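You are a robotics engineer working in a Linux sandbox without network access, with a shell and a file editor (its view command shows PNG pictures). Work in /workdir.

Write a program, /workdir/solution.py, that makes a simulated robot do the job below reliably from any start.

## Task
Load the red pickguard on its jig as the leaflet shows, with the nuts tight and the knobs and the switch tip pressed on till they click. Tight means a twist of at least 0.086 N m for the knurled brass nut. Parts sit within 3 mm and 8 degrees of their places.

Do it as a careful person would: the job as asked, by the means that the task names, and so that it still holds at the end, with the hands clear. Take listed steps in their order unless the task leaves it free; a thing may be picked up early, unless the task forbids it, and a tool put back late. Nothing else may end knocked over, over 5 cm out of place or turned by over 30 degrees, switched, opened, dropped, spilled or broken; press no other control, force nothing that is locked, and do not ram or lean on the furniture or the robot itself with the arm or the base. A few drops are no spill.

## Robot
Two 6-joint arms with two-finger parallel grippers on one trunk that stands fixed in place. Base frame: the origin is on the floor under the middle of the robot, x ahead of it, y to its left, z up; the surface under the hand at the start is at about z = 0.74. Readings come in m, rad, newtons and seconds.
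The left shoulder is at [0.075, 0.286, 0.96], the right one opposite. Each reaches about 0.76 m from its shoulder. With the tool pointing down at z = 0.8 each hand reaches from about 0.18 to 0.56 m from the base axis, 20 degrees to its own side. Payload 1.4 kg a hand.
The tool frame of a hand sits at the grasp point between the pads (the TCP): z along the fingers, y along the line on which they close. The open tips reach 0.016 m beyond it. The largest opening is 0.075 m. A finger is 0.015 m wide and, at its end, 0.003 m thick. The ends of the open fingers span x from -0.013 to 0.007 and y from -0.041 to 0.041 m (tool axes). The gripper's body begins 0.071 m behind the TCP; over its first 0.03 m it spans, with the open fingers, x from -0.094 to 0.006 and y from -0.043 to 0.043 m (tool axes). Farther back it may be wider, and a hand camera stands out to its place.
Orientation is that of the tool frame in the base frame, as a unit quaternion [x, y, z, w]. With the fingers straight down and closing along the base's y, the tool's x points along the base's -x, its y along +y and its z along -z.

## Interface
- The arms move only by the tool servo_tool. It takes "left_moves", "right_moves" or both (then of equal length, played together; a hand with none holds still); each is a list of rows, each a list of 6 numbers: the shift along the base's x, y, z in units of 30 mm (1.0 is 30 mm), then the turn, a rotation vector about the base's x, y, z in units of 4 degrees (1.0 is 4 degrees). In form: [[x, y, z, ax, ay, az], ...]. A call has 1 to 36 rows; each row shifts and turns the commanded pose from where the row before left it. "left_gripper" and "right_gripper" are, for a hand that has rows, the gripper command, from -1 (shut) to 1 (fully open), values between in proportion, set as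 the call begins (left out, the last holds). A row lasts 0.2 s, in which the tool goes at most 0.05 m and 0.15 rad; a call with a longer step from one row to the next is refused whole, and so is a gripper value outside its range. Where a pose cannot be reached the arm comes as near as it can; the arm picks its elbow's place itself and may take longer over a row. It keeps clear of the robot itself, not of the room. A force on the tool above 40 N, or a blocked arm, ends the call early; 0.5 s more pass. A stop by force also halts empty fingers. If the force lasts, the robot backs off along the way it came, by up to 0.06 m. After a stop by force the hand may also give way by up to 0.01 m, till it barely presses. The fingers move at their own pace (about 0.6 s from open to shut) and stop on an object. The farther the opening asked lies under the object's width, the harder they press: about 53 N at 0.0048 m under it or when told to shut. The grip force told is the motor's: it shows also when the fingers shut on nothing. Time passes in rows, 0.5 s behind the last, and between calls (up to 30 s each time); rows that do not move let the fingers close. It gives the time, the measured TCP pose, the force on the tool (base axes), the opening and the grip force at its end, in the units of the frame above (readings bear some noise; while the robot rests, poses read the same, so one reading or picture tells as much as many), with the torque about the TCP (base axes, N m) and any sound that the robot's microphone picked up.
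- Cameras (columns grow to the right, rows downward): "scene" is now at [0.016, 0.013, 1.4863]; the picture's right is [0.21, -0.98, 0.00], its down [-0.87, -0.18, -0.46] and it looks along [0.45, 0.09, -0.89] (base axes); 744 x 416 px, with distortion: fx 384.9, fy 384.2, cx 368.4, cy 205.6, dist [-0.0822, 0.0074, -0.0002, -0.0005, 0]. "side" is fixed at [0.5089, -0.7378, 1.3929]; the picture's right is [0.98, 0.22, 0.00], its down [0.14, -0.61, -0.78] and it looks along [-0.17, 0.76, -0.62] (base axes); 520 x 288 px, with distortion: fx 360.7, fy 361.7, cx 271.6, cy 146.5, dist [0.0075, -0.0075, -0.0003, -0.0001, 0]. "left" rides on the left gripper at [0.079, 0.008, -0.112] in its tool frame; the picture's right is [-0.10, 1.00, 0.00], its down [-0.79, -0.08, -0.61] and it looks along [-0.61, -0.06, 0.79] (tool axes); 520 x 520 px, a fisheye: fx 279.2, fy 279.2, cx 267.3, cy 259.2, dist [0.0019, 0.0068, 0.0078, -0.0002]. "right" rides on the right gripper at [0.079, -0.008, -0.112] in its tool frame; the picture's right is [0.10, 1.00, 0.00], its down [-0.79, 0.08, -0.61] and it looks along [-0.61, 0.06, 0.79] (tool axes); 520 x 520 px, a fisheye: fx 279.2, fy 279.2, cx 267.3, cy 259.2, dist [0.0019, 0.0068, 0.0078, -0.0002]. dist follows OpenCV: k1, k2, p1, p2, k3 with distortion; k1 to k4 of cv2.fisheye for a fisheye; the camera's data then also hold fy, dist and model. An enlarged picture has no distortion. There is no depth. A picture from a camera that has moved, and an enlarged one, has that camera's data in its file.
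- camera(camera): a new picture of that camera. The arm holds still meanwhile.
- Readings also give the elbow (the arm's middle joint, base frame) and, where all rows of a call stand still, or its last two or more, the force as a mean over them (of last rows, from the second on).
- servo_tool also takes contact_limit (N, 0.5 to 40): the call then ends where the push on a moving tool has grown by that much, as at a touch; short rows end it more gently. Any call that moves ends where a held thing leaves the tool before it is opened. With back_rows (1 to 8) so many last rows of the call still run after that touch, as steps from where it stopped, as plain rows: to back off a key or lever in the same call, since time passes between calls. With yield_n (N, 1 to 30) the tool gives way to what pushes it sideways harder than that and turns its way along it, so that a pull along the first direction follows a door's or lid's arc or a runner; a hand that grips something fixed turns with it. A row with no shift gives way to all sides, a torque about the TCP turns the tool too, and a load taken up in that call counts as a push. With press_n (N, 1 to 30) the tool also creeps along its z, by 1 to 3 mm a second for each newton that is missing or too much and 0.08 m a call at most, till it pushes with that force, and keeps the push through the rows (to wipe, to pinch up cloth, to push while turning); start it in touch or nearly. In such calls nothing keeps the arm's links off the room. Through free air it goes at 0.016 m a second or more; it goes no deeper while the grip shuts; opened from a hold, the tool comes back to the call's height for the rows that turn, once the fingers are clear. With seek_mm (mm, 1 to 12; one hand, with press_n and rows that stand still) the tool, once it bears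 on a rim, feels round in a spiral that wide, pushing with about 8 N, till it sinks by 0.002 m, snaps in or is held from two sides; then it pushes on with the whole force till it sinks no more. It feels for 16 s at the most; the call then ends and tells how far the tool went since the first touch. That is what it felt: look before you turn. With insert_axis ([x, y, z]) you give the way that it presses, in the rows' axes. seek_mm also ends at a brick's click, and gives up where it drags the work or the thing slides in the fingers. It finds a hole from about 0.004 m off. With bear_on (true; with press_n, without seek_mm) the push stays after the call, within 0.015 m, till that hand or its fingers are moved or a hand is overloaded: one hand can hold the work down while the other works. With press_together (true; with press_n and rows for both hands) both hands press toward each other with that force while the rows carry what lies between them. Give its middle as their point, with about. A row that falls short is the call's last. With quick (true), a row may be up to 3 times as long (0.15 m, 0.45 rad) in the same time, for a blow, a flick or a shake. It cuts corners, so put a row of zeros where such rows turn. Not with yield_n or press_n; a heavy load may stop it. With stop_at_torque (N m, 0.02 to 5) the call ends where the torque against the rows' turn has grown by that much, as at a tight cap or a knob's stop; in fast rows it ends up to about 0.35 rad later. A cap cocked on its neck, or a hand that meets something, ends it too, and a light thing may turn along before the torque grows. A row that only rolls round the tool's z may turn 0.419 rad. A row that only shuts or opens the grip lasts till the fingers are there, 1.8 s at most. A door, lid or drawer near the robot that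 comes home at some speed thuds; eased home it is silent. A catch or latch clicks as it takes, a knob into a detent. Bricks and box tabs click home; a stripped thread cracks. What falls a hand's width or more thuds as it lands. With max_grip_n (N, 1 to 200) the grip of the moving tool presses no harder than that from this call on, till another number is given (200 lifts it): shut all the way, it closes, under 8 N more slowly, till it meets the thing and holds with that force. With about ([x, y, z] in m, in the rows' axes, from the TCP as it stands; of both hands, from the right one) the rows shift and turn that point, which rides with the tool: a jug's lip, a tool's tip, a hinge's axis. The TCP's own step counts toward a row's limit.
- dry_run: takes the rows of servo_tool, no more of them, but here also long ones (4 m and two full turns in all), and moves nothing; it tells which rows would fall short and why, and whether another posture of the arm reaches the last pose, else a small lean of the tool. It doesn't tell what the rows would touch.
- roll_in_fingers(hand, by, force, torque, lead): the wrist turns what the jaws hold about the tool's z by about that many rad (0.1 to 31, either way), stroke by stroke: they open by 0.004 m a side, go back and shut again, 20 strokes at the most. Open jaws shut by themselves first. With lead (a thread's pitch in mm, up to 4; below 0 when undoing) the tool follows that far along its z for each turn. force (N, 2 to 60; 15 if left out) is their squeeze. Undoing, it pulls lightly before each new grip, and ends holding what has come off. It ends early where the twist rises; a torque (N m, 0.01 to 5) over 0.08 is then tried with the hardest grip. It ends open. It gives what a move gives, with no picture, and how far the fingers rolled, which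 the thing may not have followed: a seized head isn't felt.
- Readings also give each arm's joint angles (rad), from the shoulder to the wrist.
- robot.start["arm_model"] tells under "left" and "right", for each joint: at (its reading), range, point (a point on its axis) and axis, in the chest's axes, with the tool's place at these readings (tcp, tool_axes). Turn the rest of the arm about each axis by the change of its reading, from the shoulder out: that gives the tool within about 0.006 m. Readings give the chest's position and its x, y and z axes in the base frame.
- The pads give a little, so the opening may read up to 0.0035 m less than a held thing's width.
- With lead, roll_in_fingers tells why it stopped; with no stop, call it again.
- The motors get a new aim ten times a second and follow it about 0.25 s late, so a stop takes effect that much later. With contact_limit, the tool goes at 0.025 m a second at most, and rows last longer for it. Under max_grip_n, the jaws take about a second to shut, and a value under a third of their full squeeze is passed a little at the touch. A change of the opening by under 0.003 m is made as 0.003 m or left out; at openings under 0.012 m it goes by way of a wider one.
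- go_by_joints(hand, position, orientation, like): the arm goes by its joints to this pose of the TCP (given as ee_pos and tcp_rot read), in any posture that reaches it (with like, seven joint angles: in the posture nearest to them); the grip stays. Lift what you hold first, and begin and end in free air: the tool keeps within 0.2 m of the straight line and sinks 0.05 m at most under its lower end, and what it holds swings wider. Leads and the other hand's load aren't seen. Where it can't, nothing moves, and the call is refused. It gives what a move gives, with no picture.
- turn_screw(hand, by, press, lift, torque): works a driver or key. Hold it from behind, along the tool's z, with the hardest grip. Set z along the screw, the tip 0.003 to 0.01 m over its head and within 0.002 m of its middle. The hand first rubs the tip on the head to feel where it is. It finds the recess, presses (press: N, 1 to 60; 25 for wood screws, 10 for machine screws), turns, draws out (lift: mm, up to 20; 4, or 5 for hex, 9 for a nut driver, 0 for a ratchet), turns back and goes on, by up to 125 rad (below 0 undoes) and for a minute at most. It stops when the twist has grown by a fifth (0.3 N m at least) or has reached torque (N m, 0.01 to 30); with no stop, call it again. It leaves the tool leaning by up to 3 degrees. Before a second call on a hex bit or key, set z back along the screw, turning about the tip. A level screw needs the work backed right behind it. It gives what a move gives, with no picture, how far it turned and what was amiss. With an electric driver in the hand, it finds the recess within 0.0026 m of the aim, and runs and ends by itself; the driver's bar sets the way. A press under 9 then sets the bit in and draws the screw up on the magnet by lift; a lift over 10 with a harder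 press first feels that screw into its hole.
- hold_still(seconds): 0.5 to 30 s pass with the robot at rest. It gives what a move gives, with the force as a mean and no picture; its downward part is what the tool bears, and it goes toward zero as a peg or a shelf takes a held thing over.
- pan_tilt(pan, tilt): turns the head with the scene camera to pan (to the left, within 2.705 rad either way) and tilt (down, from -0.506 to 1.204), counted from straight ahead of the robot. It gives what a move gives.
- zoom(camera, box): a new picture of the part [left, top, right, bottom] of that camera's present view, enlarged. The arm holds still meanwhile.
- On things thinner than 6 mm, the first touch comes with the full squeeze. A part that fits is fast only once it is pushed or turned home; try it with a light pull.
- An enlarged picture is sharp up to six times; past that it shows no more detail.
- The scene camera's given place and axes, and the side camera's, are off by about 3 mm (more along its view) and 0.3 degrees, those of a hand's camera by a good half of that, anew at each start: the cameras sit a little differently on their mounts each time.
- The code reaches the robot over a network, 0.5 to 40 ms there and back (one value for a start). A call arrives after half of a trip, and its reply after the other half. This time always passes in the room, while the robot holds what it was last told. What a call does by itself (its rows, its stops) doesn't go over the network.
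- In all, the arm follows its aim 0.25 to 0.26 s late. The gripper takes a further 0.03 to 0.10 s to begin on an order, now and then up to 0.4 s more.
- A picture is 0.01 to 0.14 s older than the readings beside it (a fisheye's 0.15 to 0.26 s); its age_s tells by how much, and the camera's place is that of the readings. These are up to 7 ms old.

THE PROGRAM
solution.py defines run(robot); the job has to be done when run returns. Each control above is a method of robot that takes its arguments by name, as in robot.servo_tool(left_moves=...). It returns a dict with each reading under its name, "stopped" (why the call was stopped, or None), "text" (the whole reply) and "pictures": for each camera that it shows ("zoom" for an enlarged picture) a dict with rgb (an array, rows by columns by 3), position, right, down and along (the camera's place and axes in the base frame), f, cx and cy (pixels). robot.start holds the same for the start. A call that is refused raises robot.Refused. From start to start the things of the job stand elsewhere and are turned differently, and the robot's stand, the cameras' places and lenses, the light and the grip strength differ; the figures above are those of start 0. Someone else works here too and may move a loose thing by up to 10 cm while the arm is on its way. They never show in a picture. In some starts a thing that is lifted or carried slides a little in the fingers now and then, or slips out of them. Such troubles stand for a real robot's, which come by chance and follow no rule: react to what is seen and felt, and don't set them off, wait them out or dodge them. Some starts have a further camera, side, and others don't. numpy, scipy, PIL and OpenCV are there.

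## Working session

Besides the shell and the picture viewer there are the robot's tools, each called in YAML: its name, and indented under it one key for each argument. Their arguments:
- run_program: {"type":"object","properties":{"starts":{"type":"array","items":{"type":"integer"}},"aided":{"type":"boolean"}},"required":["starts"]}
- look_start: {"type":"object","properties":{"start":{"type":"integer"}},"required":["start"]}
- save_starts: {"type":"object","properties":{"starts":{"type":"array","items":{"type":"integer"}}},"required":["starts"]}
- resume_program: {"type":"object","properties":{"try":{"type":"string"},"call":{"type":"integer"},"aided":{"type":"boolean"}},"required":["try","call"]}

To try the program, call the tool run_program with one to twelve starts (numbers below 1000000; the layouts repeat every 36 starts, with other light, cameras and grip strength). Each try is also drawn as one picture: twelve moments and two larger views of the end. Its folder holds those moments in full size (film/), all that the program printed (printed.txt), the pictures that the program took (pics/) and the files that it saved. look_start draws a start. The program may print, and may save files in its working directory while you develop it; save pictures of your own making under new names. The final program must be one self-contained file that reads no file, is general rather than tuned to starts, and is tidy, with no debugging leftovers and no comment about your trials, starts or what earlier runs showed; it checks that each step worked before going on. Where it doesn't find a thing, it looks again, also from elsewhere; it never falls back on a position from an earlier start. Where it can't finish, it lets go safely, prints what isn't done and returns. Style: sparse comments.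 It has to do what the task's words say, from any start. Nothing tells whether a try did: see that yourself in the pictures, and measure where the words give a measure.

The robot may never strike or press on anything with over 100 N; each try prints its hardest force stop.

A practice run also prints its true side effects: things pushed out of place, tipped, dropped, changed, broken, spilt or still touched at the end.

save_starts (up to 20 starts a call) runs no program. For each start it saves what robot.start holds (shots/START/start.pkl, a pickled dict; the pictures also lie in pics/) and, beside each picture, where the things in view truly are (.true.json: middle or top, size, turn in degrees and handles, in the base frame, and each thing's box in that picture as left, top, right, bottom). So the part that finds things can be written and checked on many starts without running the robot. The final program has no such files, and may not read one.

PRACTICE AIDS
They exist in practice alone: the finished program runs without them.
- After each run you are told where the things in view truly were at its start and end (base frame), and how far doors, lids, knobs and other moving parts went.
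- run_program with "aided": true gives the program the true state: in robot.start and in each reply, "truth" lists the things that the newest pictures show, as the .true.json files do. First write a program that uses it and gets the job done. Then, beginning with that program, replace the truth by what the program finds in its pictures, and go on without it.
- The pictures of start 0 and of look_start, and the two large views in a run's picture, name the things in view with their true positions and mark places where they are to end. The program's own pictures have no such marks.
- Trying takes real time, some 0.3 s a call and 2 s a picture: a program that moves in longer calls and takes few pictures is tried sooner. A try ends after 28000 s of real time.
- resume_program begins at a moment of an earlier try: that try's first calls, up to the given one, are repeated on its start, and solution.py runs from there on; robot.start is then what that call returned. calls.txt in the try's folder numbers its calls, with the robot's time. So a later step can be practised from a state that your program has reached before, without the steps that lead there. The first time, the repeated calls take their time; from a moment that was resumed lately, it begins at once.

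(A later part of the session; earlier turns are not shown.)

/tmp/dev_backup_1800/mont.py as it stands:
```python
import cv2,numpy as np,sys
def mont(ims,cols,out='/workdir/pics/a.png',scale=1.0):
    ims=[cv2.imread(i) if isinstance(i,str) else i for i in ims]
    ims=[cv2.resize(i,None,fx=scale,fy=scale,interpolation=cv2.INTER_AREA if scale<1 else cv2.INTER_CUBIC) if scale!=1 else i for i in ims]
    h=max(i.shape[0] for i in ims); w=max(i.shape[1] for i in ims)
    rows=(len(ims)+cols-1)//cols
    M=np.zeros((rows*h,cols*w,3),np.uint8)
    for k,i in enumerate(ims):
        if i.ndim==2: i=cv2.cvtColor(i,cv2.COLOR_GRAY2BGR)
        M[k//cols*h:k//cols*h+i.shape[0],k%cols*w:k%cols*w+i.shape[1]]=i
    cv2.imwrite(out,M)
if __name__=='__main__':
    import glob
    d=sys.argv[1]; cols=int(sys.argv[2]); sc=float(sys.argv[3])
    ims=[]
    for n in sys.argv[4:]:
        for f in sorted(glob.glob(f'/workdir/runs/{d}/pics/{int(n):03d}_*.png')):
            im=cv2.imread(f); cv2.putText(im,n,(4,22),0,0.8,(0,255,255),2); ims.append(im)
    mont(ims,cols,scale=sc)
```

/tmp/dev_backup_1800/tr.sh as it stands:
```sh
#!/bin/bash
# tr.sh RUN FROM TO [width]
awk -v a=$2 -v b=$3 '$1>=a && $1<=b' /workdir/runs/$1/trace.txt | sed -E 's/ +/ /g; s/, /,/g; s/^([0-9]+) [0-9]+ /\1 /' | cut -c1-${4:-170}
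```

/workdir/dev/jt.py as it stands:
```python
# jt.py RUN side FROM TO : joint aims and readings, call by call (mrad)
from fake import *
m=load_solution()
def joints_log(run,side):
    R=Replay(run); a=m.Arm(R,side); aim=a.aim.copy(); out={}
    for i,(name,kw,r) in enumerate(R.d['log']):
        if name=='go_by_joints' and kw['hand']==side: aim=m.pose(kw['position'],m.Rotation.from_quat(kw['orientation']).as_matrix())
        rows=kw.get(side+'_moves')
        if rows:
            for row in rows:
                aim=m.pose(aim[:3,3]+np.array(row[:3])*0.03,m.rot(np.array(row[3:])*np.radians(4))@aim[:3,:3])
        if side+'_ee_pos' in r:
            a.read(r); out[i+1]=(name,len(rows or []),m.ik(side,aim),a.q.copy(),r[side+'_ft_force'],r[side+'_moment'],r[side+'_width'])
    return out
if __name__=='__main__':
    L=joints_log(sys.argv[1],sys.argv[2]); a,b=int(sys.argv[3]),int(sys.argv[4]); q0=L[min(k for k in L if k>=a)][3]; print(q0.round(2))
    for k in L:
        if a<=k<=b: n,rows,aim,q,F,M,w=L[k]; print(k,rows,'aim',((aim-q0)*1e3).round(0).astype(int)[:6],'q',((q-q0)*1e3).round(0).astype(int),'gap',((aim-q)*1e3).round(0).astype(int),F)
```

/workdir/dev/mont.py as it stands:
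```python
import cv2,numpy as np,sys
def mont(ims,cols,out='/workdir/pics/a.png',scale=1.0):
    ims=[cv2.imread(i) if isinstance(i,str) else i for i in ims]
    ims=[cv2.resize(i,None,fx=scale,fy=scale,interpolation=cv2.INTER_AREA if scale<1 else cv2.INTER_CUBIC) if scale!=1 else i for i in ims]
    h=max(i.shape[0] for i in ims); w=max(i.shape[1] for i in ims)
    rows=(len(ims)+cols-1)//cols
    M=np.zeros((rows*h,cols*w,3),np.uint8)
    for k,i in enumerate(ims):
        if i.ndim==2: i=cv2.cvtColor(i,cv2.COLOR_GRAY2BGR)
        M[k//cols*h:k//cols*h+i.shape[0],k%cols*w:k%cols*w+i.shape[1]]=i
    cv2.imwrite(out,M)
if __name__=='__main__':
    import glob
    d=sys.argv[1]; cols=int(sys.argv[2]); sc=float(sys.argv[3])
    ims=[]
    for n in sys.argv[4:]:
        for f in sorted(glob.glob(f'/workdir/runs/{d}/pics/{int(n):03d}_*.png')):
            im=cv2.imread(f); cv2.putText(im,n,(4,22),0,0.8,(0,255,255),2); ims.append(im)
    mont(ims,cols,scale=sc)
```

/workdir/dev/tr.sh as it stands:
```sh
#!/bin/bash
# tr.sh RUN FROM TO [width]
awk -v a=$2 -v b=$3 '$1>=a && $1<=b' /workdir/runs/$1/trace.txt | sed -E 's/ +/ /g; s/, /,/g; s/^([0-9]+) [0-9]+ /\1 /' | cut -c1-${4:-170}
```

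```bash
cd /workdir/dev && python jt.py 038_start78 right 843 861 | cut -c1-150; python jt.py 038_start43 right 862 878 | cut -c1-150; cat crop.py | head -30; python crop.py 400 0.9 0 038_start78:854 038_start43:871 038_start87:731 038_start87:841
```

```text
[ 0.7  0.7  1.6  0.9  0.1 -1.8]
843 7 aim [ 12 -11 -36  26  -1 -11] q [0 0 0 0 0 0] gap [ 12 -11 -36  26  -1 -11] [-0.8, -0.2, -0.7]
844 36 aim [ 212   19  -91  127  -64 3281] q [ 197    2  -54   99  -63 3282] gap [ 15  18 -37  28  -2  -2] [-0.8, -0.8, 0.3]
845 12 aim [ 242   42  -60   89  -68 3778] q [ 230   17  -24   61  -69 3783] gap [ 12  24 -36  28   1  -5] [0.5, -0.1, 0.8]
846 3 aim [ 246   85  -36   12  -63 3771] q [ 232   42    3   16  -66 3778] gap [ 14  43 -39  -4   3  -7] [-2.7, -2.0, 5.2]
847 1 aim [ 235   75   -8  -20  -56 3777] q [ 227   43    4   12  -65 3779] gap [  8  32 -12 -32   9  -1] [-2.4, -0.7, 8.8]
848 1 aim [ 235   78   -8  -25  -41 3777] q [ 227   38   14    0  -61 3777] gap [  9  40 -22 -25  20   0] [-1.6, -1.7, 10.3]
849 1 aim [ 235   74   -8  -39  -37 3777] q [ 227   38   14   -1  -61 3777] gap [  8  36 -22 -39  24   0] [-3.7, -3.7, 8.7]
850 1 aim [ 235   77   -8  -42  -34 3777] q [ 228   37   14   -1  -61 3776] gap [  7  39 -22 -41  27   2] [-2.0, -2.4, 8.2]
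851 1 aim [ 235   76   -8  -46  -32 3777] q [ 227   37   14   -2  -57 3775] gap [  9  39 -22 -44  26   2] [-2.3, -2.4, 8.4]
852 1 aim [ 235   76   -8  -48  -28 3777] q [ 227   37   14   -2  -57 3776] gap [  8  39 -22 -47  29   2] [-1.9, -2.2, 8.7]
853 1 aim [ 235   76   -8  -48  -28 3777] q [ 227   37   14   -2  -57 3776] gap [  8  39 -22 -47  29   2] [-3.2, -2.6, 6.6]
855 1 aim [ 235   81   -8  -60  -14 3777] q [ 227   37   16   -5  -55 3773] gap [  8  44 -23 -55  41   5] [-2.3, -4.0, 10.2]
856 1 aim [ 235   81   -8  -65  -11 3777] q [ 227   36   15   -5  -54 3772] gap [  8  44 -23 -60  43   6] [-1.4, -3.6, 10.4]
857 1 aim [ 235   81   -8  -68   -8 3777] q [ 228   37   15   -5  -54 3771] gap [  7  44 -23 -62  46   6] [-2.4, -2.7, 9.2]
858 1 aim [ 235   81   -8  -70   -5 3777] q [ 228   36   16   -8  -49 3770] gap [  8  45 -24 -62  43   7] [-2.8, -3.1, 10.3]
859 1 aim [ 235   80   -8  -74   -2 3777] q [ 226   36   16   -9  -49 3770] gap [  9  45 -24 -65  46   7] [-2.0, -3.2, 9.2]
860 1 aim [ 235   80   -8  -77    1 3777] q [ 226   36   16   -9  -47 3770] gap [  9  44 -24 -68  49   8] [-2.0, -3.1, 9.2]
861 1 aim [ 235   80   -8  -77    1 3777] q [ 225   34   16  -28  -35 3775] gap [ 10  46 -24 -49  36   3] [-1.4, -2.6, 7.7]
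[ 0.6  0.4  2.2  0.6 -0.  -2. ]
862 1 aim [ -5  -5 -11  11   7  10] q [0 0 0 0 0 0] gap [ -5  -5 -11  11   7  10] [0.1, -0.1, 0.4]
863 31 aim [ 248  -28    1    7   22 3899] q [ 272  -11   13  -13   34 3875] gap [-24 -18 -13  20 -12  24] [0.1, 0.4, 1.7]
864 1 aim [ 269  -16    0    2  -16 3877] q [ 283  -10   14  -23   -1 3866] gap [-13  -7 -14  24 -15  10] [0.4, -0.6, 0.8]
865 1 aim [ 269    2    0   -1  -40 3877] q [ 283   -2   14  -24  -17 3867] gap [-14   5 -14  23 -24   9] [-1.0, -0.9, 2.6]
866 1 aim [ 269   -7    0    2  -44 3877] q [ 284   -3   14  -24  -20 3867] gap [-15  -5 -14  26 -24  10] [-0.8, -0.7, 0.5]
867 1 aim [ 269   -7    0    6  -48 3877] q [ 285   -1   14  -22  -33 3868] gap [-16  -6 -14  28 -15   8] [-0.8, -0.1, 0.3]
868 1 aim [ 269   -7    0    8  -50 3877] q [ 286   -1   14  -23  -36 3866] gap [-17  -7 -14  30 -14  11] [0.6, -0.7, 0.5]
869 1 aim [ 269   -7    0    9  -45 3877] q [ 287   -1   14  -23  -36 3864] gap [-18  -6 -14  32  -9  12] [0.4, -0.1, 1.0]
870 1 aim [ 269   -7    0    9  -45 3877] q [ 288   -1   14  -23  -36 3864] gap [-18  -6 -14  32  -9  13] [0.1, 0.1, 1.1]
872 1 aim [ 269    9    0    9  -55 3877] q [ 287    0   15  -25  -39 3865] gap [-18   9 -15  34 -16  12] [-1.6, 1.0, 2.6]
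873 1 aim [ 269   12    0    9  -56 3877] q [ 287    0   15  -25  -38 3864] gap [-18  11 -15  34 -18  12] [-1.6, 0.2, 3.4]
874 1 aim [ 269   14    0   10  -57 3877] q [ 288    6    7  -13  -42 3865] gap [-19   8  -7  24 -15  12] [-1.2, -0.2, 4.6]
875 1 aim [ 269   19    0   19  -52 3877] q [ 286    6    7  -13  -39 3864] gap [-17  13  -7  32 -12  13] [-1.1, -0.8, 6.3]
876 1 aim [ 269   21    0   20  -52 3877] q [ 291    7    7  -13  -45 3864] gap [-22  14  -7  33  -6  13] [-1.6, -0.9, 6.8]
877 1 aim [ 269   23    0   20  -52 3877] q [ 291    7    6  -13  -46 3864] gap [-21  15  -7  34  -6  13] [-1.5, 0.1, 6.3]
878 1 aim [ 269   23    0   20  -52 3877] q [ 289    7    7  -12  -49 3858] gap [-20  16  -7  33  -3  19] [-1.3, -0.8, 6.5]
# crop.py SIZE FRACTION marks run:call[:cx,cy] ... -> a.png
from fake import *
from mont import mont
ims=[]; size,fr=int(sys.argv[1]),float(sys.argv[2])
for a in sys.argv[4:]:
    p=a.split(':'); R=Replay(p[0]); c=min(R.pic,key=lambda k:abs(k-int(p[1])-0.1)); im=cv2.imread(R.pic[c]); h,w=im.shape[:2]
    cx,cy=map(float,p[2].split(',')) if len(p)>2 else (0.5,0.5); r=int(fr*h/2)
    x,y=int(np.clip(cx*w,r,w-r)),int(np.clip(cy*h,r,h-r)); im=cv2.resize(im[y-r:y+r,x-r:x+r],(size,size),interpolation=cv2.INTER_CUBIC)
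    im=(255*(im/255.)**0.7).astype(np.uint8)
    for j,(n,who,uv) in enumerate([m for m in R.d['marks'] if m[0]==c and sys.argv[3]=='1']):
        for u in (uv-[x-r,y-r]+0.5)*size/(2*r)-0.5:
            if abs(u).max()<3000: cv2.circle(im,(int(u[0]*16),int(u[1]*16)),20,[(0,255,0),(255,0,255),(0,0,255),(255,255,0)][j%4],-1,cv2.LINE_AA,4)
    cv2.putText(im,str(c),(4,22),0,0.7,(0,255,255),2); ims.append(im)
mont(ims,min(4,len(ims)),'/workdir/pics/a.png')
```

View /workdir/pics/a.png

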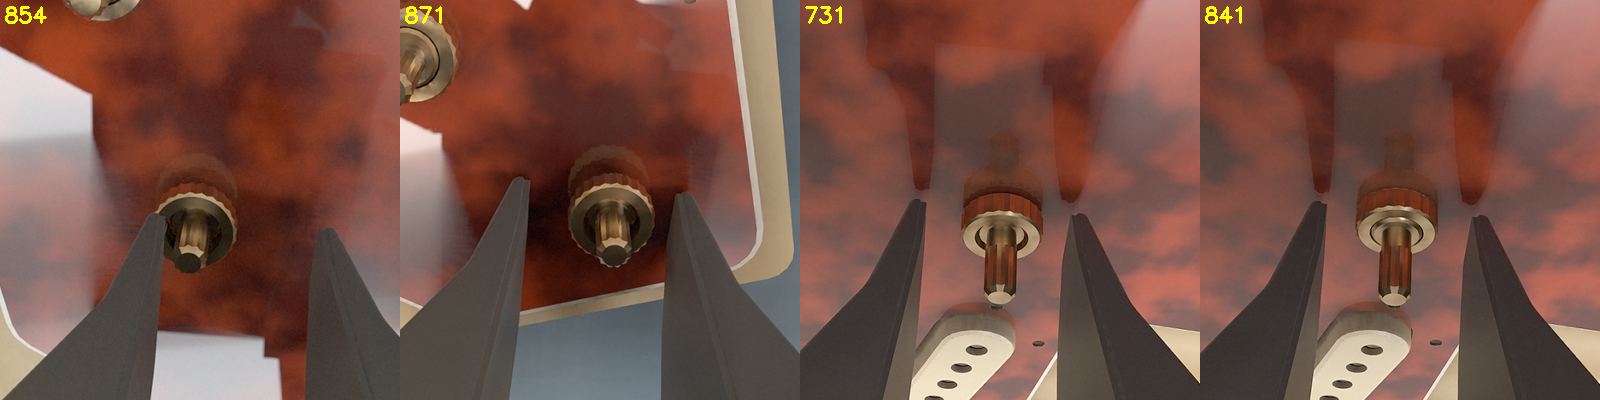

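```bash
cd /workdir/dev && ./tr.sh 038_start72 383 405 330 | grep -v "fit find_large"; ./tr.sh 038_start41 140 168 200 | grep -v " fit "
```

```text
383 move (1) [-0.6,-0.2,0.2] [0.2,-0.1,0.2]
384 fit fit_mounted sup 0.70 n 93 [-0.6,0.6,-0.0] [-0.0,0.0,0.1]
384 sight (1) 
384 fit check_seated sup 0.52 n 158 [0.1,-0.2,-0.0] [0.6,0.5,-2.0]
384 fit refit sup 0.44 n 158 [0.2,-0.0,-0.0] [0.0,0.0,0.1]
384 check_seated (1) SEATED pot [0.2,-0.0,-0.0] [0.0,0.0,0.1]
384 STEP 10 switch
384 PICK switch left [184.7,403.7,740.0] w 50.0 lean -0 final
388 fit match sup 0.00 n 0 [0.0,0.0,0.0] [0.0,0.0,0.0]
388 FAILED Failed('the switch is not where it was')
388 PRINT Trouble: the switch is not where it was
398 survey (9) jig [365.4,86.3,770.0] pickgua(328,335,761|2) knob(578,-193,740|-0) knob(244,-184,740|-0) knob(310,-180,740|-0) nut(246,-252,740|0) lying s(392,233,740|-173) stand(328,335,761|2) leaflet(543,97,740|-0) bar(198,-151,740|90) MISSING ['switch','nut','nut']
400 look_round (2) pickgua(328,335,761|2) knob(578,-193,740|-0) knob(244,-184,740|-0) knob(310,-180,740|-0) nut(246,-252,740|0) lying s(392,233,740|-173) switch(185,404,740|92) lying n(256,437,740|91) lying n(280,438,740|91) stand(328,335,761|2) leaflet(543,97,740|-0) bar(198,-151,740|90) MISSING []
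400 STEP 10 switch
402 fit match sup 0.80 n 237 [1.0,-0.0,-0.8] [0.1,-1.1,0.1]
402 fit match sup 0.80 n 237 [0.6,-0.5,-0.8] [0.1,-1.1,0.1]
402 fit match sup 0.80 n 237 [0.5,0.5,-0.8] [0.2,-1.1,-5.6]
402 fit match sup 0.21 n 237 [0.2,1.8,-0.1] [0.0,-0.0,1.5]
402 fit match sup 0.28 n 244 [1.4,0.2,-0.1] [0.0,-0.0,0.1]
402 fit match sup 0.30 n 209 [0.5,-0.0,-0.0] [0.0,-0.0,0.2]
402 fit match sup 0.28 n 240 [0.6,0.1,-0.1] [0.0,-0.4,3.2]
402 fit match sup 0.22 n 241 [0.4,0.4,0.0] [0.0,-0.1,-1.5]
402 inspect (2) switch [185.6,403.8,739.2] 92
402 PICK switch left [185.6,403.8,739.2] w 50.0 lean -0 final
404 fit match sup 0.00 n 0 [0.0,0.0,0.0] [0.0,0.0,0.0]
404 FAILED Failed('the switch is not where it was')
404 PRINT Trouble: the switch is not where it was
144 settle (6) err 1.9 at [1.7,2.4,3.4] [0.2,-0.2,0.1]
146 sight (2) part-point [1.4,1.7,3.0] 0.0
154 settle (8) err 0.9 at [1.1,1.6,3.0] [0.1,0.5,-0.0]
157 feel True -0.6,-1.4,-0.2 0.4,0.5,-0.5 -0.0,-0.8,-2.9 [-0.5,0.9,-0.0]
158 descend (1) f 1.5 above 0.5 z -8.5 F [-0.8,-1.2,2.3] 
159 sight (1) part-point [0.4,0.6,-7.8] -0.1
161 grip (1) 23.3
162 move (1) [-0.0,0.2,-0.7] [0.1,-0.1,-0.0]
163 sight (1) 
163 check_seated (1) SEATED coil [0.4,0.2,0.0] [-0.0,0.0,0.0]
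163 STEP 4 cover
163 PICK cover left [322.6,-20.9,740.0] w 18.4 lean -0 final
164 FAILED Failed('there is no clear way for the right arm')
164 PRINT Trouble: there is no clear way for the right arm
167 PRINT Trouble: there is no clear way for the right arm
```

```bash
cd /workdir/dev && cat p5_find.py p5_g_detect.py p3_fit.py; python crop.py 400 1 1 038_start72:388 038_start72:404 038_start39:433 038_start39:436
```

```text
def out_of_view(view, pts, things):
    """Which points lie behind these things or the robot."""
    eye = view.T[:3, 3]
    hidden = SLAB.hides(eye, pts)
    for thing in things:
        back = inv(thing.pose)
        hidden |= thing.shape.hides(apply(back, eye), apply(back, pts), -0.0003 if thing.kind is JIG else -0.00005)
    if view.tool is not None:
        back = inv(view.tool)
        hidden |= hand_hides(apply(back, eye), apply(back, pts), view.width)
    return hidden


def visible_edges(view, thing, T, others):
    """The thing's edge samples at pose T that neither the other things nor the hand hide."""
    edges = thing.shape.edges[thing.shape.shown(apply(inv(T), view.T[:3, 3]))]
    edges = edges[view.inside(view.project(apply(T, edges[:, :3])), -30)]
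    return edges[~out_of_view(view, apply(T, edges[:, :3]), [other for other in others if other is not thing])]


def by_its_board(view, pot, things, span):
    """A pot's pose, turned about the shaft to where the brown of its board shows; a hidden board keeps its heading."""
    grid = np.mgrid[-22:22:0.4, -22:22:0.4].reshape(2, -1).T
    grid = grid[np.abs(np.linalg.norm(grid, axis=1) - 17) < 4.5]
    pts = apply(pot.pose, raised(grid, 10.7) * MM)
    seen = ~out_of_view(view, pts, [pot] + things) & view.inside(view.project(pts))
    if not seen.any():
        return pot.pose
    miss = (view.sample(view.project(pts[seen]), tones(view, 0.7)) - view.arm.wood - (-0.6, 0.04, 0.09)) / (0.45, 0.12, 0.04)
    brown, (x, y) = np.exp(-0.5 * (miss ** 2).sum(1)) - 0.35, grid[seen].T
    turns = np.arange(-span, span, 0.01)
    scores = [brown[(np.abs(x * c + y * s - 12) < 6.2) & (np.abs(y * c - x * s) < 9.1)].sum() for c, s in zip(np.cos(turns), np.sin(turns))]
    return pot.pose @ pose(R=rot_z(turns[np.argmax(scores - 8 * np.abs(turns))]))


def carried(edges, T):
    return np.c_[apply(T, edges[:, :3]), edges[:, 3:6] @ T[:3, :3].T, edges[:, 6]]


def best_shift(view, poses, edges, reach, cell=3):
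    """The best match of one of these poses, slid along its level by up to reach; with its score."""
    best = (-1.0, None)
    for T in poses:
        samples = edges(view, T)
        if len(samples) < 8:
            continue
        middle = apply(T, samples[:, :3].mean(0))
        span = int(reach * view.f[0] / norm(middle - view.T[:3, 3]) / cell) + 1
        scores = cv2.GaussianBlur(shift_scores(view, T, samples[::1 + len(samples) // 250], cell, span), (0, 0), 0.7)
        row, column = np.unravel_index(scores.argmax(), scores.shape)
        if scores[row, column] > best[0]:
            there = view.on_plane(view.project(middle) + cell * np.array([column - span, row - span]), middle[2])
            best = (float(scores[row, column]), shifted(T, there - middle))
    return best


def turned(T, angle, about):
    return pose(about, rot_z(angle)) @ pose(-np.asarray(about)) @ T


def world_prior(T, shift, turn):
    """Stiffness in a pose's own axes for errors of these sizes along and about the base's."""
    R = np.kron(np.eye(2), T[:3, :3])
    return R.T @ np.diag(1 / np.r_[shift, turn] ** 2) @ R


def fit_thing(view, thing, others, sigma, reaches, start=None):
    start = thing.pose if start is None else start
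    return fit_pose([view], lambda view, T: visible_edges(view, thing, T, others), start, start, sigma, reaches)


def silhouette(view, shape, T, corner=(0, 0), size=None):
    mask = np.zeros(size or (view.h, view.w), np.uint8)
    for solid in shape.solids:
        uv = np.clip(view.project(apply(T, solid.corners)) - corner, -2e4, 2e4)
        cv2.fillConvexPoly(mask, cv2.convexHull(np.round(uv * 8).astype(np.int32)), 1, shift=3)
    return mask


def widened(mask, cells):
    return cv2.dilate(mask, cv2.getStructuringElement(cv2.MORPH_ELLIPSE, (2 * cells + 1,) * 2))


def running_median(image, reach, axis):
    pad = [(reach * (k == axis),) * 2 for k in range(3)]
    window = np.sort(np.lib.stride_tricks.sliding_window_view(np.pad(image, pad, constant_values=np.nan), 2 * reach + 1, axis))
    return np.nan_to_num(np.take_along_axis(window, np.isfinite(window).sum(-1, keepdims=True) // 2, -1)[..., 0], nan=9.0)


def standing_out(flat, bare):
    """From 0 to 1, how unlike the bench a pixel is, whose colour runs in stripes along or across it."""
    image = tones(flat, 0.7)
    bench, gaps = np.where(bare[..., None] > 0, image, np.nan), []
    for axis, sparse in enumerate((bench[::6], bench[:, ::6])):
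        usual = cv2.resize(running_median(sparse, 15, axis), (flat.w, flat.h), interpolation=cv2.INTER_NEAREST)
        gaps.append(np.linalg.norm((image - usual) * np.float32([1, 1.5, 2]), axis=-1))
    return np.clip((np.minimum(*gaps) - 0.08) / 0.2, 0, 1) * bare


def window(image, centre, half):
    return cv2.getRectSubPix(image, (2 * half + 1,) * 2, tuple(map(float, centre)))


def match_kind(flat, odd, kind, level, uv, span):
    """The best pose for this kind near a pixel of the level picture, by its edges and by the patch that it covers."""
    best, point = (1.1, None), flat.on_plane(uv, level + kind.shape.centre[2])
    half = int(1.5 * kind.shape.radius / flat.cell) + 6
    patch, tries = window(odd, uv, half + span), []
    for yaw in np.arange(0, kind.period or 0.01, min(0.003 / kind.shape.radius, 0.3)):
        T = flat_pose(*(point - rot_z(yaw) @ kind.shape.centre)[:2], level, yaw)
        inside = silhouette(flat, kind.shape, T, uv - half, (2 * half + 1,) * 2)
        round_it = widened(inside, 5) - widened(inside, 1)
        template = (inside / max(inside.sum(), 1) - round_it / max(round_it.sum(), 1)).astype(np.float32)
        tries.append((T, cv2.matchTemplate(patch, template, cv2.TM_CCORR)))
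    enough = max(0.1, max(scores.max() for _, scores in tries) - 0.25)
    for T, scores in tries:
        if scores.max() > enough:
            samples = kind.shape.edges[kind.shape.shown(apply(inv(T), flat.T[:3, 3]))]
            scores += 2 * cv2.GaussianBlur(shift_scores(flat, T, samples[::1 + len(samples) // 120], 1, span), (0, 0), 0.6)
            row, column = np.unravel_index(scores.argmax(), scores.shape)
            if scores[row, column] > best[0]:
                there = flat.on_plane(uv + [column - span, row - span], point[2])
                best = (float(scores[row, column]), shifted(T, there - point))
    return best


def wood_tone(view, jig):
    uv = view.project(apply(jig.pose, np.mgrid[-0.14:0.14:0.005, -0.1:0.1:0.005, 0:1].reshape(3, -1).T))
    return np.median(view.sample(uv[view.inside(uv)], tones(view, 0.7)), 0)


def colour_misfit(view, thing, wood):
    inner = cv2.erode(silhouette(view, thing.shape, thing.pose), np.ones((3, 3), np.uint8)) > 0
    if not inner.any():
        return np.inf
    miss = tones(view, 0.7)[inner].mean(0) - wood - thing.kind.colour
    spread = [0.5 if miss[0] > 0 and thing.name in SHINY else 0.2, 0.045 if thing.name == TIP.name else 0.12, 0.07]
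    return float(((miss / spread) ** 2).sum())


def in_view(flat, view, things, level, support):
    """The pixels of a level picture that show the bench, or the top of a support, with nothing known in front."""
    hidden = silhouette(flat, SLAB, np.eye(4))
    for thing in things:
        if support is None or (thing is not support and apply(thing.pose, thing.shape.corners)[:, 2].max() > level):
            hidden |= silhouette(flat, thing.shape, thing.pose)
    if view.tool is not None:
        pts = flat.on_plane(np.stack(np.meshgrid(np.arange(0, flat.w, 4), np.arange(0, flat.h, 4)), -1), level)
        back = inv(view.tool)
        hand = hand_hides(apply(back, view.T[:3, 3]), apply(back, pts.reshape(-1, 3)), view.width).reshape(pts.shape[:2])
        hidden |= widened(cv2.resize(hand.astype(np.uint8), (flat.w, flat.h)), 4)
    for outline in support.shape.marks[1:] if support else ():
        cv2.fillConvexPoly(hidden, cv2.convexHull(flat.project(apply(support.pose, outline[:, :3])).round().astype(np.int32)), 1)
    bare = (1 - widened(hidden, 2)) * flat.covered
    return bare if support is None else bare * silhouette(flat, support.shape, support.pose)


def find_parts(views, low, high, wanted, things, wood, support=None):
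    """Looks in pictures from one place for the parts whose names are wanted, on the bench or on top of a support."""
    level = TABLE if support is None else support.pose[2, 3] + TOPS[support.name]
    flat = level_view(views, level, np.subtract(low, 0.03), np.add(high, 0.03), 0.001)
    odd = standing_out(flat, in_view(flat, views[0], things, level, support)).astype(np.float32)
    found = []

    @cache
    def rate(name, x, y, w, h, area):
        kind, uv = next(kind for kind in PARTS + FALLEN if kind.name == name), np.array([x + w // 2, y + h // 2])
        point = flat.on_plane(uv, level)
        if area < 0.5 * (kind.shape.radius / flat.cell) ** 2 or (point[:2] < low).any() or (point[:2] > high).any():
            return 0.0, None
        score, T = match_kind(flat, odd, kind, level, uv, int(np.clip(max(w, h) / 2 - 500 * kind.shape.radius, 8, 60)))
        if T is None:
            return 0.0, None
        thing = Thing(kind, T)
        view = max(views, key=lambda view: np.minimum(view.project(point), [view.w, view.h] - view.project(point)).min())
        fit = fit_thing(view, thing, things, world_prior(T, [0.002, 0.002, 0.0001], [0.001, 0.001, 0.08]), (4, 3, 2.5))
        thing.pose = fit.pose
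        return score + 2 * fit.support - 0.25 * max(0.0, colour_misfit(flat, thing, wood) - 2), thing

    def lacking(kind):
        return wanted.count(part_name(kind)) > sum(thing.name == part_name(kind) for thing in found)

    def best_match(kind):
        solid = cv2.morphologyEx((odd > 0.5).astype(np.uint8), cv2.MORPH_OPEN, np.ones((3, 3), np.uint8))
        patches = [tuple(patch) for patch in cv2.connectedComponentsWithStats(widened(solid, 2))[2][1:]]
        for patch in sorted(patches, key=lambda patch: -rate(kind.name, *patch)[0]):
            merit, thing = rate(kind.name, *patch)
            if merit < 2.3 or thing.near(found + [other for other in things if other.kind.colour], 0.01):
                continue
            rivals = (rate(rival.name, *patch) for rival in PARTS if lacking(rival) and part_name(rival) != part_name(kind) and merit < 3.5)
            if not any(other > merit and norm(rival.centre() - thing.centre()) < 0.012 for other, rival in rivals):
                return thing

    for kind in PARTS * 2 + FALLEN:
        while lacking(kind) and (thing := best_match(kind)):
            found.append(thing)
            odd *= 1 - widened(silhouette(flat, thing.shape, thing.pose), 3)
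    return found


def tones(view, blur):
    """Smoothed brightness and two colour differences, on a scale where equal ratios count alike."""
    cache = view.__dict__.setdefault("tones", {})
    if blur not in cache:
        image = np.log(cv2.GaussianBlur(view.rgb.astype(np.float32), (0, 0), blur) + 25)
        mix = np.array([[0.33, 0.42, 0.25], [0.8, 0, -0.8], [0.5, -1.0, 0.5]], np.float32)
        cache[blur] = cv2.transform(image, mix)
    return cache[blur]


def image_edges(view, C, samples):
    """Pixels and inward image normals of edge samples whose frame lies at C in the camera's."""
    uv = view.pixels(apply(C, samples[:, :3]))
    along = view.pixels(apply(C, samples[:, :3] + 1e-4 * samples[:, 3:6])) - uv
    along /= np.maximum(np.linalg.norm(along, axis=1, keepdims=True), 1e-9)
    return uv, np.c_[along[:, 1], -along[:, 0]]


def contrast(gradient, polarity):
    plain = np.sqrt((gradient ** 2).sum(-1))
    return np.where(polarity == 0, plain, np.maximum(gradient[..., 0] * polarity, 0))


def find_edges(view, uv, normal, polarity, reach):
    """How far along each normal the best edge lies, and its strength from 0 to 1."""
    step = max(1.0, reach / 10)
    blur = 0.7 if step < 1.3 else 1.5 if step < 2.6 else 3.0
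    offsets = np.arange(-np.ceil(reach / step) - 2, np.ceil(reach / step) + 3) * step
    line = uv[:, None] + normal[:, None] * offsets[:, None]
    side = normal[:, None, ::-1] * [1.2, -1.2] * step
    profile = sum(view.sample(line + k * side, tones(view, blur)) for k in (-1, 0, 1)) / 3
    response = contrast(profile[:, 2:] - profile[:, :-2], polarity[:, None])
    left, middle, right = response[:, :-2], response[:, 1:-1], response[:, 2:]
    strength = middle / (middle + 0.08)
    merit = strength * np.exp(-0.7 * (offsets[2:-2] / reach) ** 2) * ((middle >= left) & (middle > right))
    rows, best = np.arange(len(uv)), merit.argmax(1)
    a, b, c = left[rows, best], middle[rows, best], right[rows, best]
    fraction = np.clip(0.5 * (a - c) / np.minimum(a - 2 * b + c, -1e-6), -0.5, 0.5)
    return offsets[2:-2][best] + fraction * step, strength[rows, best] * (merit[rows, best] > 0)


def nudge(x):
    return pose(x[:3], rot(x[3:]))


def difference(A, B):
    """The small motion, in A's axes, that leads from A to B."""
    D = inv(A) @ B
    return np.r_[D[:3, 3], rotvec(D[:3, :3])]


Fit = namedtuple("Fit", "pose support count info")


def fit_pose(views, edges, start, prior, sigma, reaches=(10, 6, 4, 2.5, 2.5), scatter=3.0):
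    """Moves a pose till its edges lie on those in the pictures, held near prior by sigma.

    edges(view, pose) gives the samples that can be seen; sigma is in the prior's axes."""
    T = start
    stiffness = np.diag(1 / np.array(sigma, float) ** 2) if np.ndim(sigma) == 1 else sigma
    support, count, info = 0.0, 0, np.zeros((6, 6))
    for reach in reaches:
        found = []
        for view in views:
            samples = edges(view, T)
            uv, normal = image_edges(view, inv(view.T) @ T, samples)
            keep = view.inside(uv, 3)
            if keep.sum() > 3:
                samples, uv, normal = samples[keep], uv[keep], normal[keep]
                offset, strength = find_edges(view, uv, normal, samples[:, 6], reach)
                C = inv(view.T) @ T
                slopes = [((view.pixels(apply(C @ nudge(d), samples[:, :3])) - uv) * normal).sum(1) / 1e-5
                          for d in np.eye(6) * 1e-5]
                found.append(np.column_stack([offset, strength] + slopes))
        if not found:
            break
        found = np.vstack(found)
        offset, strength, J = found[:, 0], found[:, 1], found[:, 2:]
        pull, x = difference(T, prior), np.zeros(6)
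        for width in reach * np.array([1.0, 0.6, 0.4, 0.3, 0.25, 0.25]):
            weight = strength ** 2 / (1 + ((offset - J @ x) / width) ** 2) ** 2 / (scatter * reach * 0.15) ** 2
            info = (J * weight[:, None]).T @ J
            x = np.linalg.solve(info + stiffness, J.T @ (weight * offset) + stiffness @ pull)
        T = T @ nudge(x)
        fair = np.maximum(1.0, 0.00025 * np.linalg.norm(J[:, :3], axis=1))
        support, count = float(np.mean(strength * np.exp(-0.5 * ((offset - J @ x) / fair) ** 2))), len(found)
    return Fit(T, support, count, info)


def edge_maps(view, cell):
    """Coarse maps of edge strength for 16 directions: unsigned ones, then signed ones."""
    cache = view.__dict__.setdefault("maps", {})
    if cell not in cache:
        small = cv2.resize(tones(view, 0.7), None, fx=1 / cell, fy=1 / cell, interpolation=cv2.INTER_AREA)
        gx, gy = (cv2.Sobel(small, cv2.CV_32F, *d, scale=0.25) for d in ((1, 0), (0, 1)))
        along = [gx * np.cos(a) + gy * np.sin(a) for a in np.arange(16) * PI / 8]
        plain = [np.sqrt((g ** 2).sum(-1)) for g in along[:8]]
        maps = [plain[i] - 0.7 * plain[(i + 4) % 8] for i in range(8)] * 2
        maps += [g[..., 0] - 0.7 * np.abs(along[(i + 4) % 16][..., 0]) for i, g in enumerate(along)]
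        maps = np.maximum(np.array(maps, np.float32), 0)
        cache[cell] = maps / (maps + 0.1)
    return cache[cell]


def shift_scores(view, T, samples, cell, span):
    """How well the edges match when their image is shifted by up to span cells."""
    uv, normal = image_edges(view, inv(view.T) @ T, samples)
    maps = edge_maps(view, cell)
    layer = np.round(np.arctan2(normal[:, 1], normal[:, 0]) * 8 / PI + 8 * (samples[:, 6] < 0)).astype(int) % 16
    layer += 16 * (samples[:, 6] != 0)
    total, size = np.zeros((2 * span + 1,) * 2, np.float32), 2 * span + 1
    for k, (u, v) in zip(layer, np.round((uv + 0.5) / cell - 0.5).astype(int) - span):
        u0, v0 = max(u, 0), max(v, 0)
        patch = maps[k, v0:max(v + size, 0), u0:max(u + size, 0)]
        total[v0 - v:v0 - v + patch.shape[0], u0 - u:u0 - u + patch.shape[1]] += patch
    return total / max(len(samples), 1)
```

View /workdir/pics/a.png

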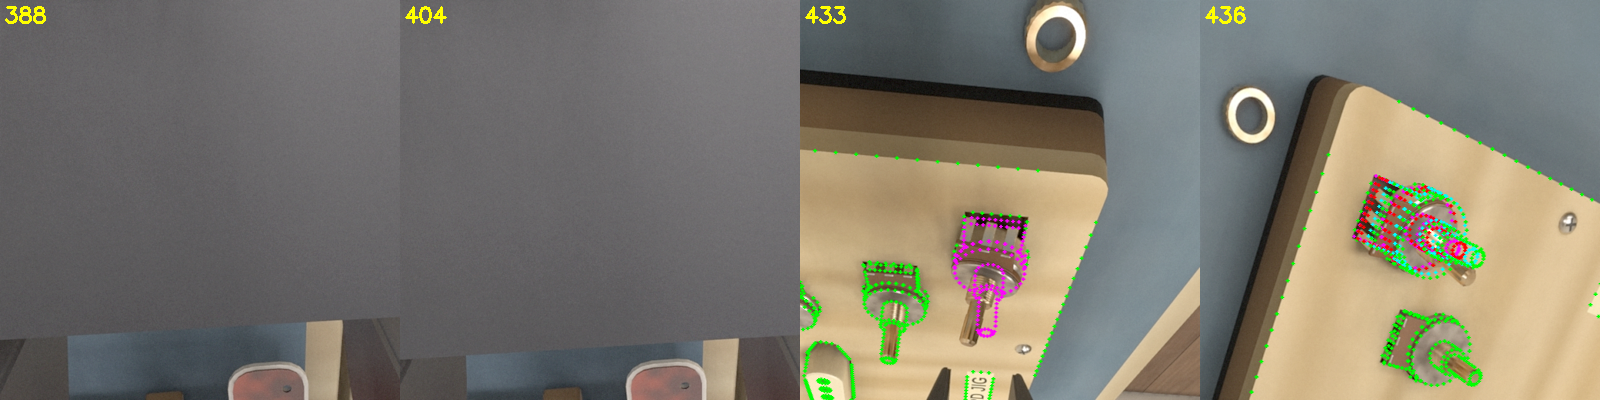

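```bash
cd /workdir/dev && ./tr.sh 038_start39 395 440 150 | grep -v "fit match\|fit fit_m"; grep -h "survey\|look_round" ../runs/038_start72/trace.txt | head -2 | cut -c1-620
```

```text
398 settle (7) err 0.3 at [0.6,0.5,2.3] [0.7,0.7,0.3]
401 feel True 0.6,-0.0,1.8 -1.0,-0.8,-1.9 0.0,-0.1,-3.1 [0.3,1.2,0.3]
402 descend (1) f 1.5 above -0.6 z -9.6 F [0.7,0.1,5.1] 
403 fit see_held sup 0.58 n 92 [-0.2,0.1,0.2] [0.1,0.3,0.6]
403 sight (1) part-point [-0.1,-0.1,-9.0] 0.8
405 grip (1) 18.8
406 move (1) [0.6,0.3,0.4] [0.0,0.0,0.1]
407 sight (1) 
407 fit check_seated sup 0.58 n 148 [-0.3,-0.1,0.3] [-0.3,-0.3,1.6]
407 fit refit sup 0.58 n 148 [-0.3,0.0,-0.0] [-0.0,0.0,-0.4]
407 check_seated (1) SEATED pot [-0.3,0.0,-0.0] [-0.0,0.0,-0.4]
407 STEP 9 pot
407 PICK pot right [618.0,-214.0,740.0] w 9.5 lean 32 final
410 move (1) [0.4,0.2,1.0] [-0.0,-0.2,0.1]
411 move (1) [0.0,0.3,-1.0] [0.1,0.0,-0.1]
411 settle (0) err 0.3 at [0.0,0.3,-1.0] [0.1,0.0,-0.1]
412 grip (1) 8.6
413 grip (1) 8.6
414 move (1) [0.6,0.3,2.6] [0.0,-0.2,0.0]
415 fit see_held sup 0.50 n 133 [0.2,-0.3,0.3] [0.1,-0.2,-0.4]
417 move (1) [-0.5,-0.6,-0.3] [0.0,-0.1,-0.0]
418 fit see_held sup 0.44 n 135 [-0.2,-0.3,-0.5] [-0.4,-0.4,-0.3]
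418 sight (1) part-point [0.1,-1.8,7.8] -0.6
420 settle (2) err 0.2 at [1.2,0.6,2.8] [0.1,-0.5,-0.2]
422 fit see_held sup 0.47 n 146 [0.0,-0.3,-0.4] [-0.4,0.0,-0.0]
422 sight (2) part-point [1.3,0.4,2.6] -0.3
422 settle (0) err 0.4 at [1.3,0.4,2.6] [-0.4,-0.6,-0.2]
423 feel True -0.2,-0.6,-2.5 [-0.7,-0.1,-0.2]
424 descend (1) f 1.5 above 4.6 z -4.4 F [0.5,1.2,3.7] 
429 fit see_held sup 0.32 n 123 [-0.2,0.1,0.3] [0.0,0.6,-0.3]
429 sight (2) part-point [-0.0,6.3,-4.7] -2.2
431 grip (1) 19.6
432 move (1) [0.0,0.3,-0.6] [-0.2,0.1,0.2]
433 sight (1) 
433 fit check_seated sup 0.25 n 151 [0.2,0.2,0.7] [-0.3,0.1,-0.2]
433 FAILED Failed('the pot does not sit in its place')
433 PRINT Trouble: the pot does not sit in its place
434 STEP 9 pot
436 sight (1) 
436 fit resume sup 0.28 n 153 [-0.4,-0.1,-0.0] [2.5,0.8,-0.2]
436 fit resume sup 0.28 n 165 [-0.3,-0.7,-0.3] [0.9,0.2,-0.0]
436 fit resume sup 0.24 n 170 [-0.6,0.4,0.4] [-0.9,0.8,0.3]
436 fit resume sup 0.24 n 170 [0.6,-0.4,0.0] [-2.9,-1.6,-2.1]
436 FAILED Failed('the pot is not where it was')
436 PRINT Trouble: the pot is not where it was
16 13    survey (8) jig [365.4, 86.3, 770.0] pickgua(328,336,761|2) coil(483,-119,740|112) coil(427,-92,740|84) coil(290,-293,740|91) cover(349,-143,740|88) cover(462,-239,740|79) cover(668,-238,740|8) pot(381,-73,740|92) pot(399,-258,740|-153) knob(310,-180,740|0) knob(578,-193,740|-0) knob(244,-184,740|-0) nut(246,-252,740|0) lying s(392,233,740|-173) lying n(378,252,763|131) stand(328,336,761|2) leaflet(543,97,740|-0) bar(198,-151,740|90) MISSING ['pot', 'switch', 'nut']
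71 201    look_round (14) pickgua(328,336,761|2) coil(483,-119,740|112) coil(427,-92,740|84) coil(290,-293,740|91) cover(349,-143,740|88) cover(462,-239,740|79) cover(668,-238,740|8) pot(381,-73,740|92) pot(399,-258,740|-153) knob(310,-180,740|0) knob(578,-193,740|-0) knob(244,-184,740|-0) nut(246,-252,740|0) lying s(392,233,740|-173) lying n(378,252,763|131) pot(178,-273,740|-61) lying n(270,-288,740|89) switch(185,404,740|92) stand(328,336,761|2) leaflet(543,97,740|-0) bar(198,-151,740|90) MISSING []
```

```bash
cd /workdir/dev && ./tr.sh 038_start74 790 941 170 | grep -v "fit match\|fit fit_m\|fit find_l\|fit see_held" | cut -c1-150; tail -22 ../runs/038_start74/trace.txt | cut -c1-200
```

```text
790 descend (1) f 1.5 above 1.1 z -23.9 F [1.9,0.5,4.3] 
791 sight (1) part-point [-0.6,0.3,-23.5] -0.1
793 grip (1) 22.1
794 move (1) [1.5,-0.6,1.2] [-0.1,-0.3,-0.2]
795 sight (1) 
795 fit check_seated sup 0.51 n 106 [0.2,-0.1,-1.4] [-1.0,0.0,0.7]
795 fit refit sup 0.50 n 106 [-0.2,-0.3,-0.0] [0.0,-0.0,0.1]
795 check_seated (1) SEATED switch [-0.2,-0.3,-0.0] [0.0,-0.0,0.1]
795 STEP 11 pickguard
795 PICK pickguard left [461.4,425.3,760.8] w 25.5 lean -0 final
798 move (1) [2.6,1.1,2.6] [-0.1,0.1,-0.0]
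799 move (1) [2.4,1.1,6.1] [-0.1,0.2,-0.1]
805 settle (6) err 2.4 at [2.0,1.4,5.8] [-0.8,1.1,-0.1]
806 grip (1) 0.0
807 grip (1) 0.0
807 FAILED Failed('the fingers did not close on the pickguard')
807 PRINT Trouble: the fingers did not close on the pickguard
810 grip (1) 11.0
811 move (1) [0.1,-0.2,-0.5] [0.0,0.1,0.4]
822 survey (11) jig [472.5,184.0,770.0] pickgua(465,449,761|15) knob(424,-145,740|-0) knob(451,-79,740|0) knob(352,-99,740|-0) nut(381,4,740|0) nut(42
822 look_round (0) pickgua(465,449,761|15) knob(424,-145,740|-0) knob(451,-79,740|0) knob(352,-99,740|-0) nut(381,4,740|0) nut(425,27,740|-0) nut(288,
822 STEP 11 pickguard
822 PICK pickguard left [464.6,448.6,761.0] w 25.5 lean 12 final
825 move (1) [-0.4,0.0,-0.0] [-0.1,0.3,0.0]
826 move (1) [-0.2,-0.2,2.3] [-0.0,0.1,-0.0]
830 settle (4) err 0.3 at [0.3,0.2,0.2] [-0.1,0.2,-0.0]
831 grip (1) 0.0
832 grip (1) 0.0
832 FAILED Failed('the fingers did not close on the pickguard')
832 PRINT Trouble: the fingers did not close on the pickguard
835 grip (1) 11.0
836 move (1) [0.9,-0.1,-0.9] [0.0,-0.1,0.4]
847 survey (11) jig [472.5,184.0,770.0] pickgua(463,466,761|11) knob(424,-145,740|-0) knob(451,-79,740|0) knob(352,-99,740|-0) nut(381,4,740|0) nut(42
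847 look_round (0) pickgua(463,466,761|11) knob(424,-145,740|-0) knob(451,-79,740|0) knob(352,-99,740|-0) nut(381,4,740|0) nut(425,27,740|-0) nut(288,
847 STEP 11 pickguard
847 PICK pickguard left [463.3,466.1,760.9] w 25.5 lean -0 final
850 move (1) [-0.3,-0.9,-1.8] [0.2,0.3,0.1]
851 move (1) [-1.5,-1.0,0.2] [-0.0,0.4,0.1]
857 settle (6) err 0.3 at [0.2,-0.2,-0.9] [0.2,0.2,0.1]
858 grip (1) 25.0
859 grip (1) 24.2
860 move (1) [-0.4,0.2,-2.2] [0.0,0.6,0.2]
863 sight (1) guard [-0.8,-0.4,47.6] [0.2,1.5,0.3]
864 move (1) [-0.9,0.8,1.4] [0.2,0.4,0.1]
865 sight (1) guard [-0.6,1.4,38.3] [0.1,0.7,0.1]
870 settle (5) err 0.8 at [-0.2,0.8,0.0] [-0.0,0.7,0.1]
872 sight (2) guard [-0.4,0.3,37.5] [0.2,1.0,0.1]
873 move (1) [-2.5,0.5,0.1] [0.3,0.6,0.0]
874 sight (1) guard [-3.1,0.5,30.7] [0.2,0.7,0.1]
880 settle (6) err 0.5 at [-0.1,0.5,-1.0] [0.4,-0.1,0.0]
882 sight (2) guard [0.0,1.1,31.1] [0.5,0.1,-0.0]
883 move (1) [-0.7,-2.3,2.5] [-0.7,0.4,0.2]
884 sight (1) guard [-0.0,-2.1,23.8] [-0.6,1.1,0.4]
890 settle (6) err 1.6 at [0.7,-1.4,1.8] [-0.4,1.2,0.0]
892 sight (2) guard [0.2,-1.7,23.3] [-0.6,1.4,-0.1]
893 move (1) [0.6,-2.0,5.5] [-0.7,0.0,0.2]
894 sight (1) guard [0.3,-3.3,23.3] [-1.0,0.5,0.1]
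900 settle (6) err 3.8 at [1.2,-3.6,4.8] [-1.0,0.6,0.1]
902 sight (2) guard [1.6,-3.8,22.7] [-1.8,0.7,0.3]
903 move (1) [2.3,-5.3,5.2] [-1.7,-0.3,-0.1]
904 sight (1) guard [3.2,-4.9,10.7] [-1.5,-0.3,0.2]
906 grip (1) 35.0
907 move (1) [0.1,-0.0,-0.4] [-0.0,-0.1,0.0]
908 sight (1) 
908 fit check_seated sup 0.16 n 209 [-0.2,-1.2,-0.2] [-0.2,0.3,-1.2]
908 FAILED Failed('the pickguard does not sit in its place')
908 PRINT Trouble: the pickguard does not sit in its place
909 STEP 11 pickguard
911 sight (1) 
911 fit resume sup 0.31 n 323 [-0.4,-4.3,0.2] [2.4,-3.4,2.8]
911 fit resume sup 0.29 n 353 [-0.7,-3.7,-0.3] [4.3,-4.3,2.5]
911 fit resume sup 0.28 n 443 [-1.6,-3.6,-0.7] [2.5,-1.3,3.0]
911 fit resume sup 0.29 n 413 [-1.6,-4.9,-1.4] [-5.7,-0.5,2.2]
911 fit resume sup 0.28 n 468 [-0.7,-2.8,1.9] [-0.9,2.5,5.1]
911 fit resume sup 0.27 n 468 [-0.7,-2.3,0.0] [-0.5,2.8,4.9]
911 fit resume sup 0.36 n 472 [3.6,-2.2,2.7] [2.3,5.1,1.8]
911 fit resume sup 0.40 n 471 [5.5,-1.5,0.4] [3.4,6.5,1.8]
911 fit resume sup 0.38 n 470 [4.4,-1.2,-0.9] [4.2,7.0,1.6]
911 resume (2) RESUMED
911 PICK pickguard left [478.0,182.5,796.4] w 25.5 lean 12 final
914 move (1) [0.4,-0.6,-1.8] [0.3,0.1,-0.1]
915 move (1) [0.3,-0.5,-0.4] [-0.1,-0.1,-0.0]
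915 settle (0) err 0.6 at [0.3,-0.5,-0.4] [-0.1,-0.1,-0.0]
916 grip (1) 0.0
917 grip (1) 0.0
917 FAILED Failed('the fingers did not close on the pickguard')
917 PRINT Trouble: the fingers did not close on the pickguard
920 grip (1) 11.0
921 move (1) [0.3,-0.3,0.7] [-0.0,0.0,0.3]
932 survey (11) jig [472.5,184.0,770.0] pickgua(498,192,761|-2) knob(424,-145,740|-0) knob(451,-79,740|0) knob(352,-99,740|-0) nut(381,4,740|0) nut(42
932 look_round (0) pickgua(498,192,761|-2) knob(424,-145,740|-0) knob(451,-79,740|0) knob(352,-99,740|-0) nut(381,4,740|0) nut(425,27,740|-0) nut(288,
932 STEP 11 pickguard
936 move (1) [0.9,-0.7,-1.1] [-0.0,-0.1,0.0]
937 bear True 3.0 [641.7,148.3,755.1] [2.1,-0.1,0.7]
938 move (1) [0.5,0.2,-1.0] [0.0,-0.1,0.2]
940 FAILED TypeError("unsupported operand type(s) for -: 'float' and 'NoneType'")
940 CRASH ll last):
940 real 1126 cpu 148
    ~~~~~~~~~~~~~^^^^^^^^^^^^^^^^^^^
  File "solution.py", line 1880, in make_way
    self.slide(thing)
    ~~~~~~~~~~^^^^^^^
  File "solution.py", line 2215, in g
    n = len(TAP.log); r = f(s, *a, **k); say('  ', name, '(%d)' % (len(TAP.log) - n), text(s, r, *a, **k)); return r
                          ~^^^^^^^^^^^^
  File "solution.py", line 1868, in slide
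    self.inspect(thing, 0.03)
    ~~~~~~~~~~~~^^^^^^^^^^^^^
  File "solution.py", line 2215, in g
    n = len(TAP.log); r = f(s, *a, **k); say('  ', name, '(%d)' % (len(TAP.log) - n), text(s, r, *a, **k)); return r
                          ~^^^^^^^^^^^^
  File "solution.py", line 1679, in inspect
    if fit.support < 0.37 or colour_misfit(view, Thing(kind, fit.pose), arm.wood) > 16:
                             ~~~~~~~~~~~~~^^^^^^^^^^^^^^^^^^^^^^^^^^^^^^^^^^^^^^^
  File "solution.py", line 790, in colour_misfit
    miss = tones(view, 0.7)[inner].mean(0) - wood - thing.kind.colour
           ~~~~~~~~~~~~~~~~~~~~~~~~~~~~~~~~~~~~~~~^~~~~~~~~~~~~~~~~~~
TypeError: unsupported operand type(s) for -: 'float' and 'NoneType'

940 1214 real 1126 cpu 148
```

```bash
cd /workdir/dev && ./tr.sh 038_start74 795 908 170 | grep "fit match\|fit see_held" | awk '{k=$1; if(k!=p) print; p=k}' | cut -c1-120; python crop.py 400 1 1 038_start74:797 038_start74:824 038_start74:849 038_start74:861 038_start74:872 038_start74:884 038_start74:894 038_start74:904
```

```text
797 fit match sup 0.55 n 251 [1.0,-3.9,-0.8] [0.2,-0.1,-0.4]
824 fit match sup 0.57 n 312 [0.9,-1.9,-0.9] [0.3,0.0,-0.4]
849 fit match sup 0.61 n 251 [0.1,-1.5,-1.1] [0.6,0.0,-0.1]
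861 fit see_held sup 0.13 n 166 [-0.0,-0.2,0.0] [-0.5,0.4,0.3]
863 fit see_held sup 0.28 n 165 [-0.1,-0.1,0.0] [0.1,0.9,0.1]
865 fit see_held sup 0.27 n 171 [-0.1,-0.1,0.0] [-0.1,0.4,-0.0]
872 fit see_held sup 0.28 n 174 [-0.1,-0.1,-0.0] [0.3,0.3,0.0]
874 fit see_held sup 0.28 n 172 [0.0,-0.1,0.1] [-0.0,0.1,0.1]
882 fit see_held sup 0.28 n 181 [-0.0,-0.1,0.1] [0.0,0.2,-0.1]
884 fit see_held sup 0.27 n 184 [-0.1,-0.1,0.0] [0.2,0.8,-0.0]
892 fit see_held sup 0.26 n 191 [-0.1,-0.1,0.1] [-0.2,0.2,-0.1]
894 fit see_held sup 0.28 n 185 [-0.1,-0.1,0.1] [-0.3,0.5,-0.1]
902 fit see_held sup 0.29 n 185 [-0.1,-0.1,0.1] [-0.8,0.1,0.3]
904 fit see_held sup 0.19 n 137 [0.2,0.0,0.0] [0.2,0.0,0.4]
```

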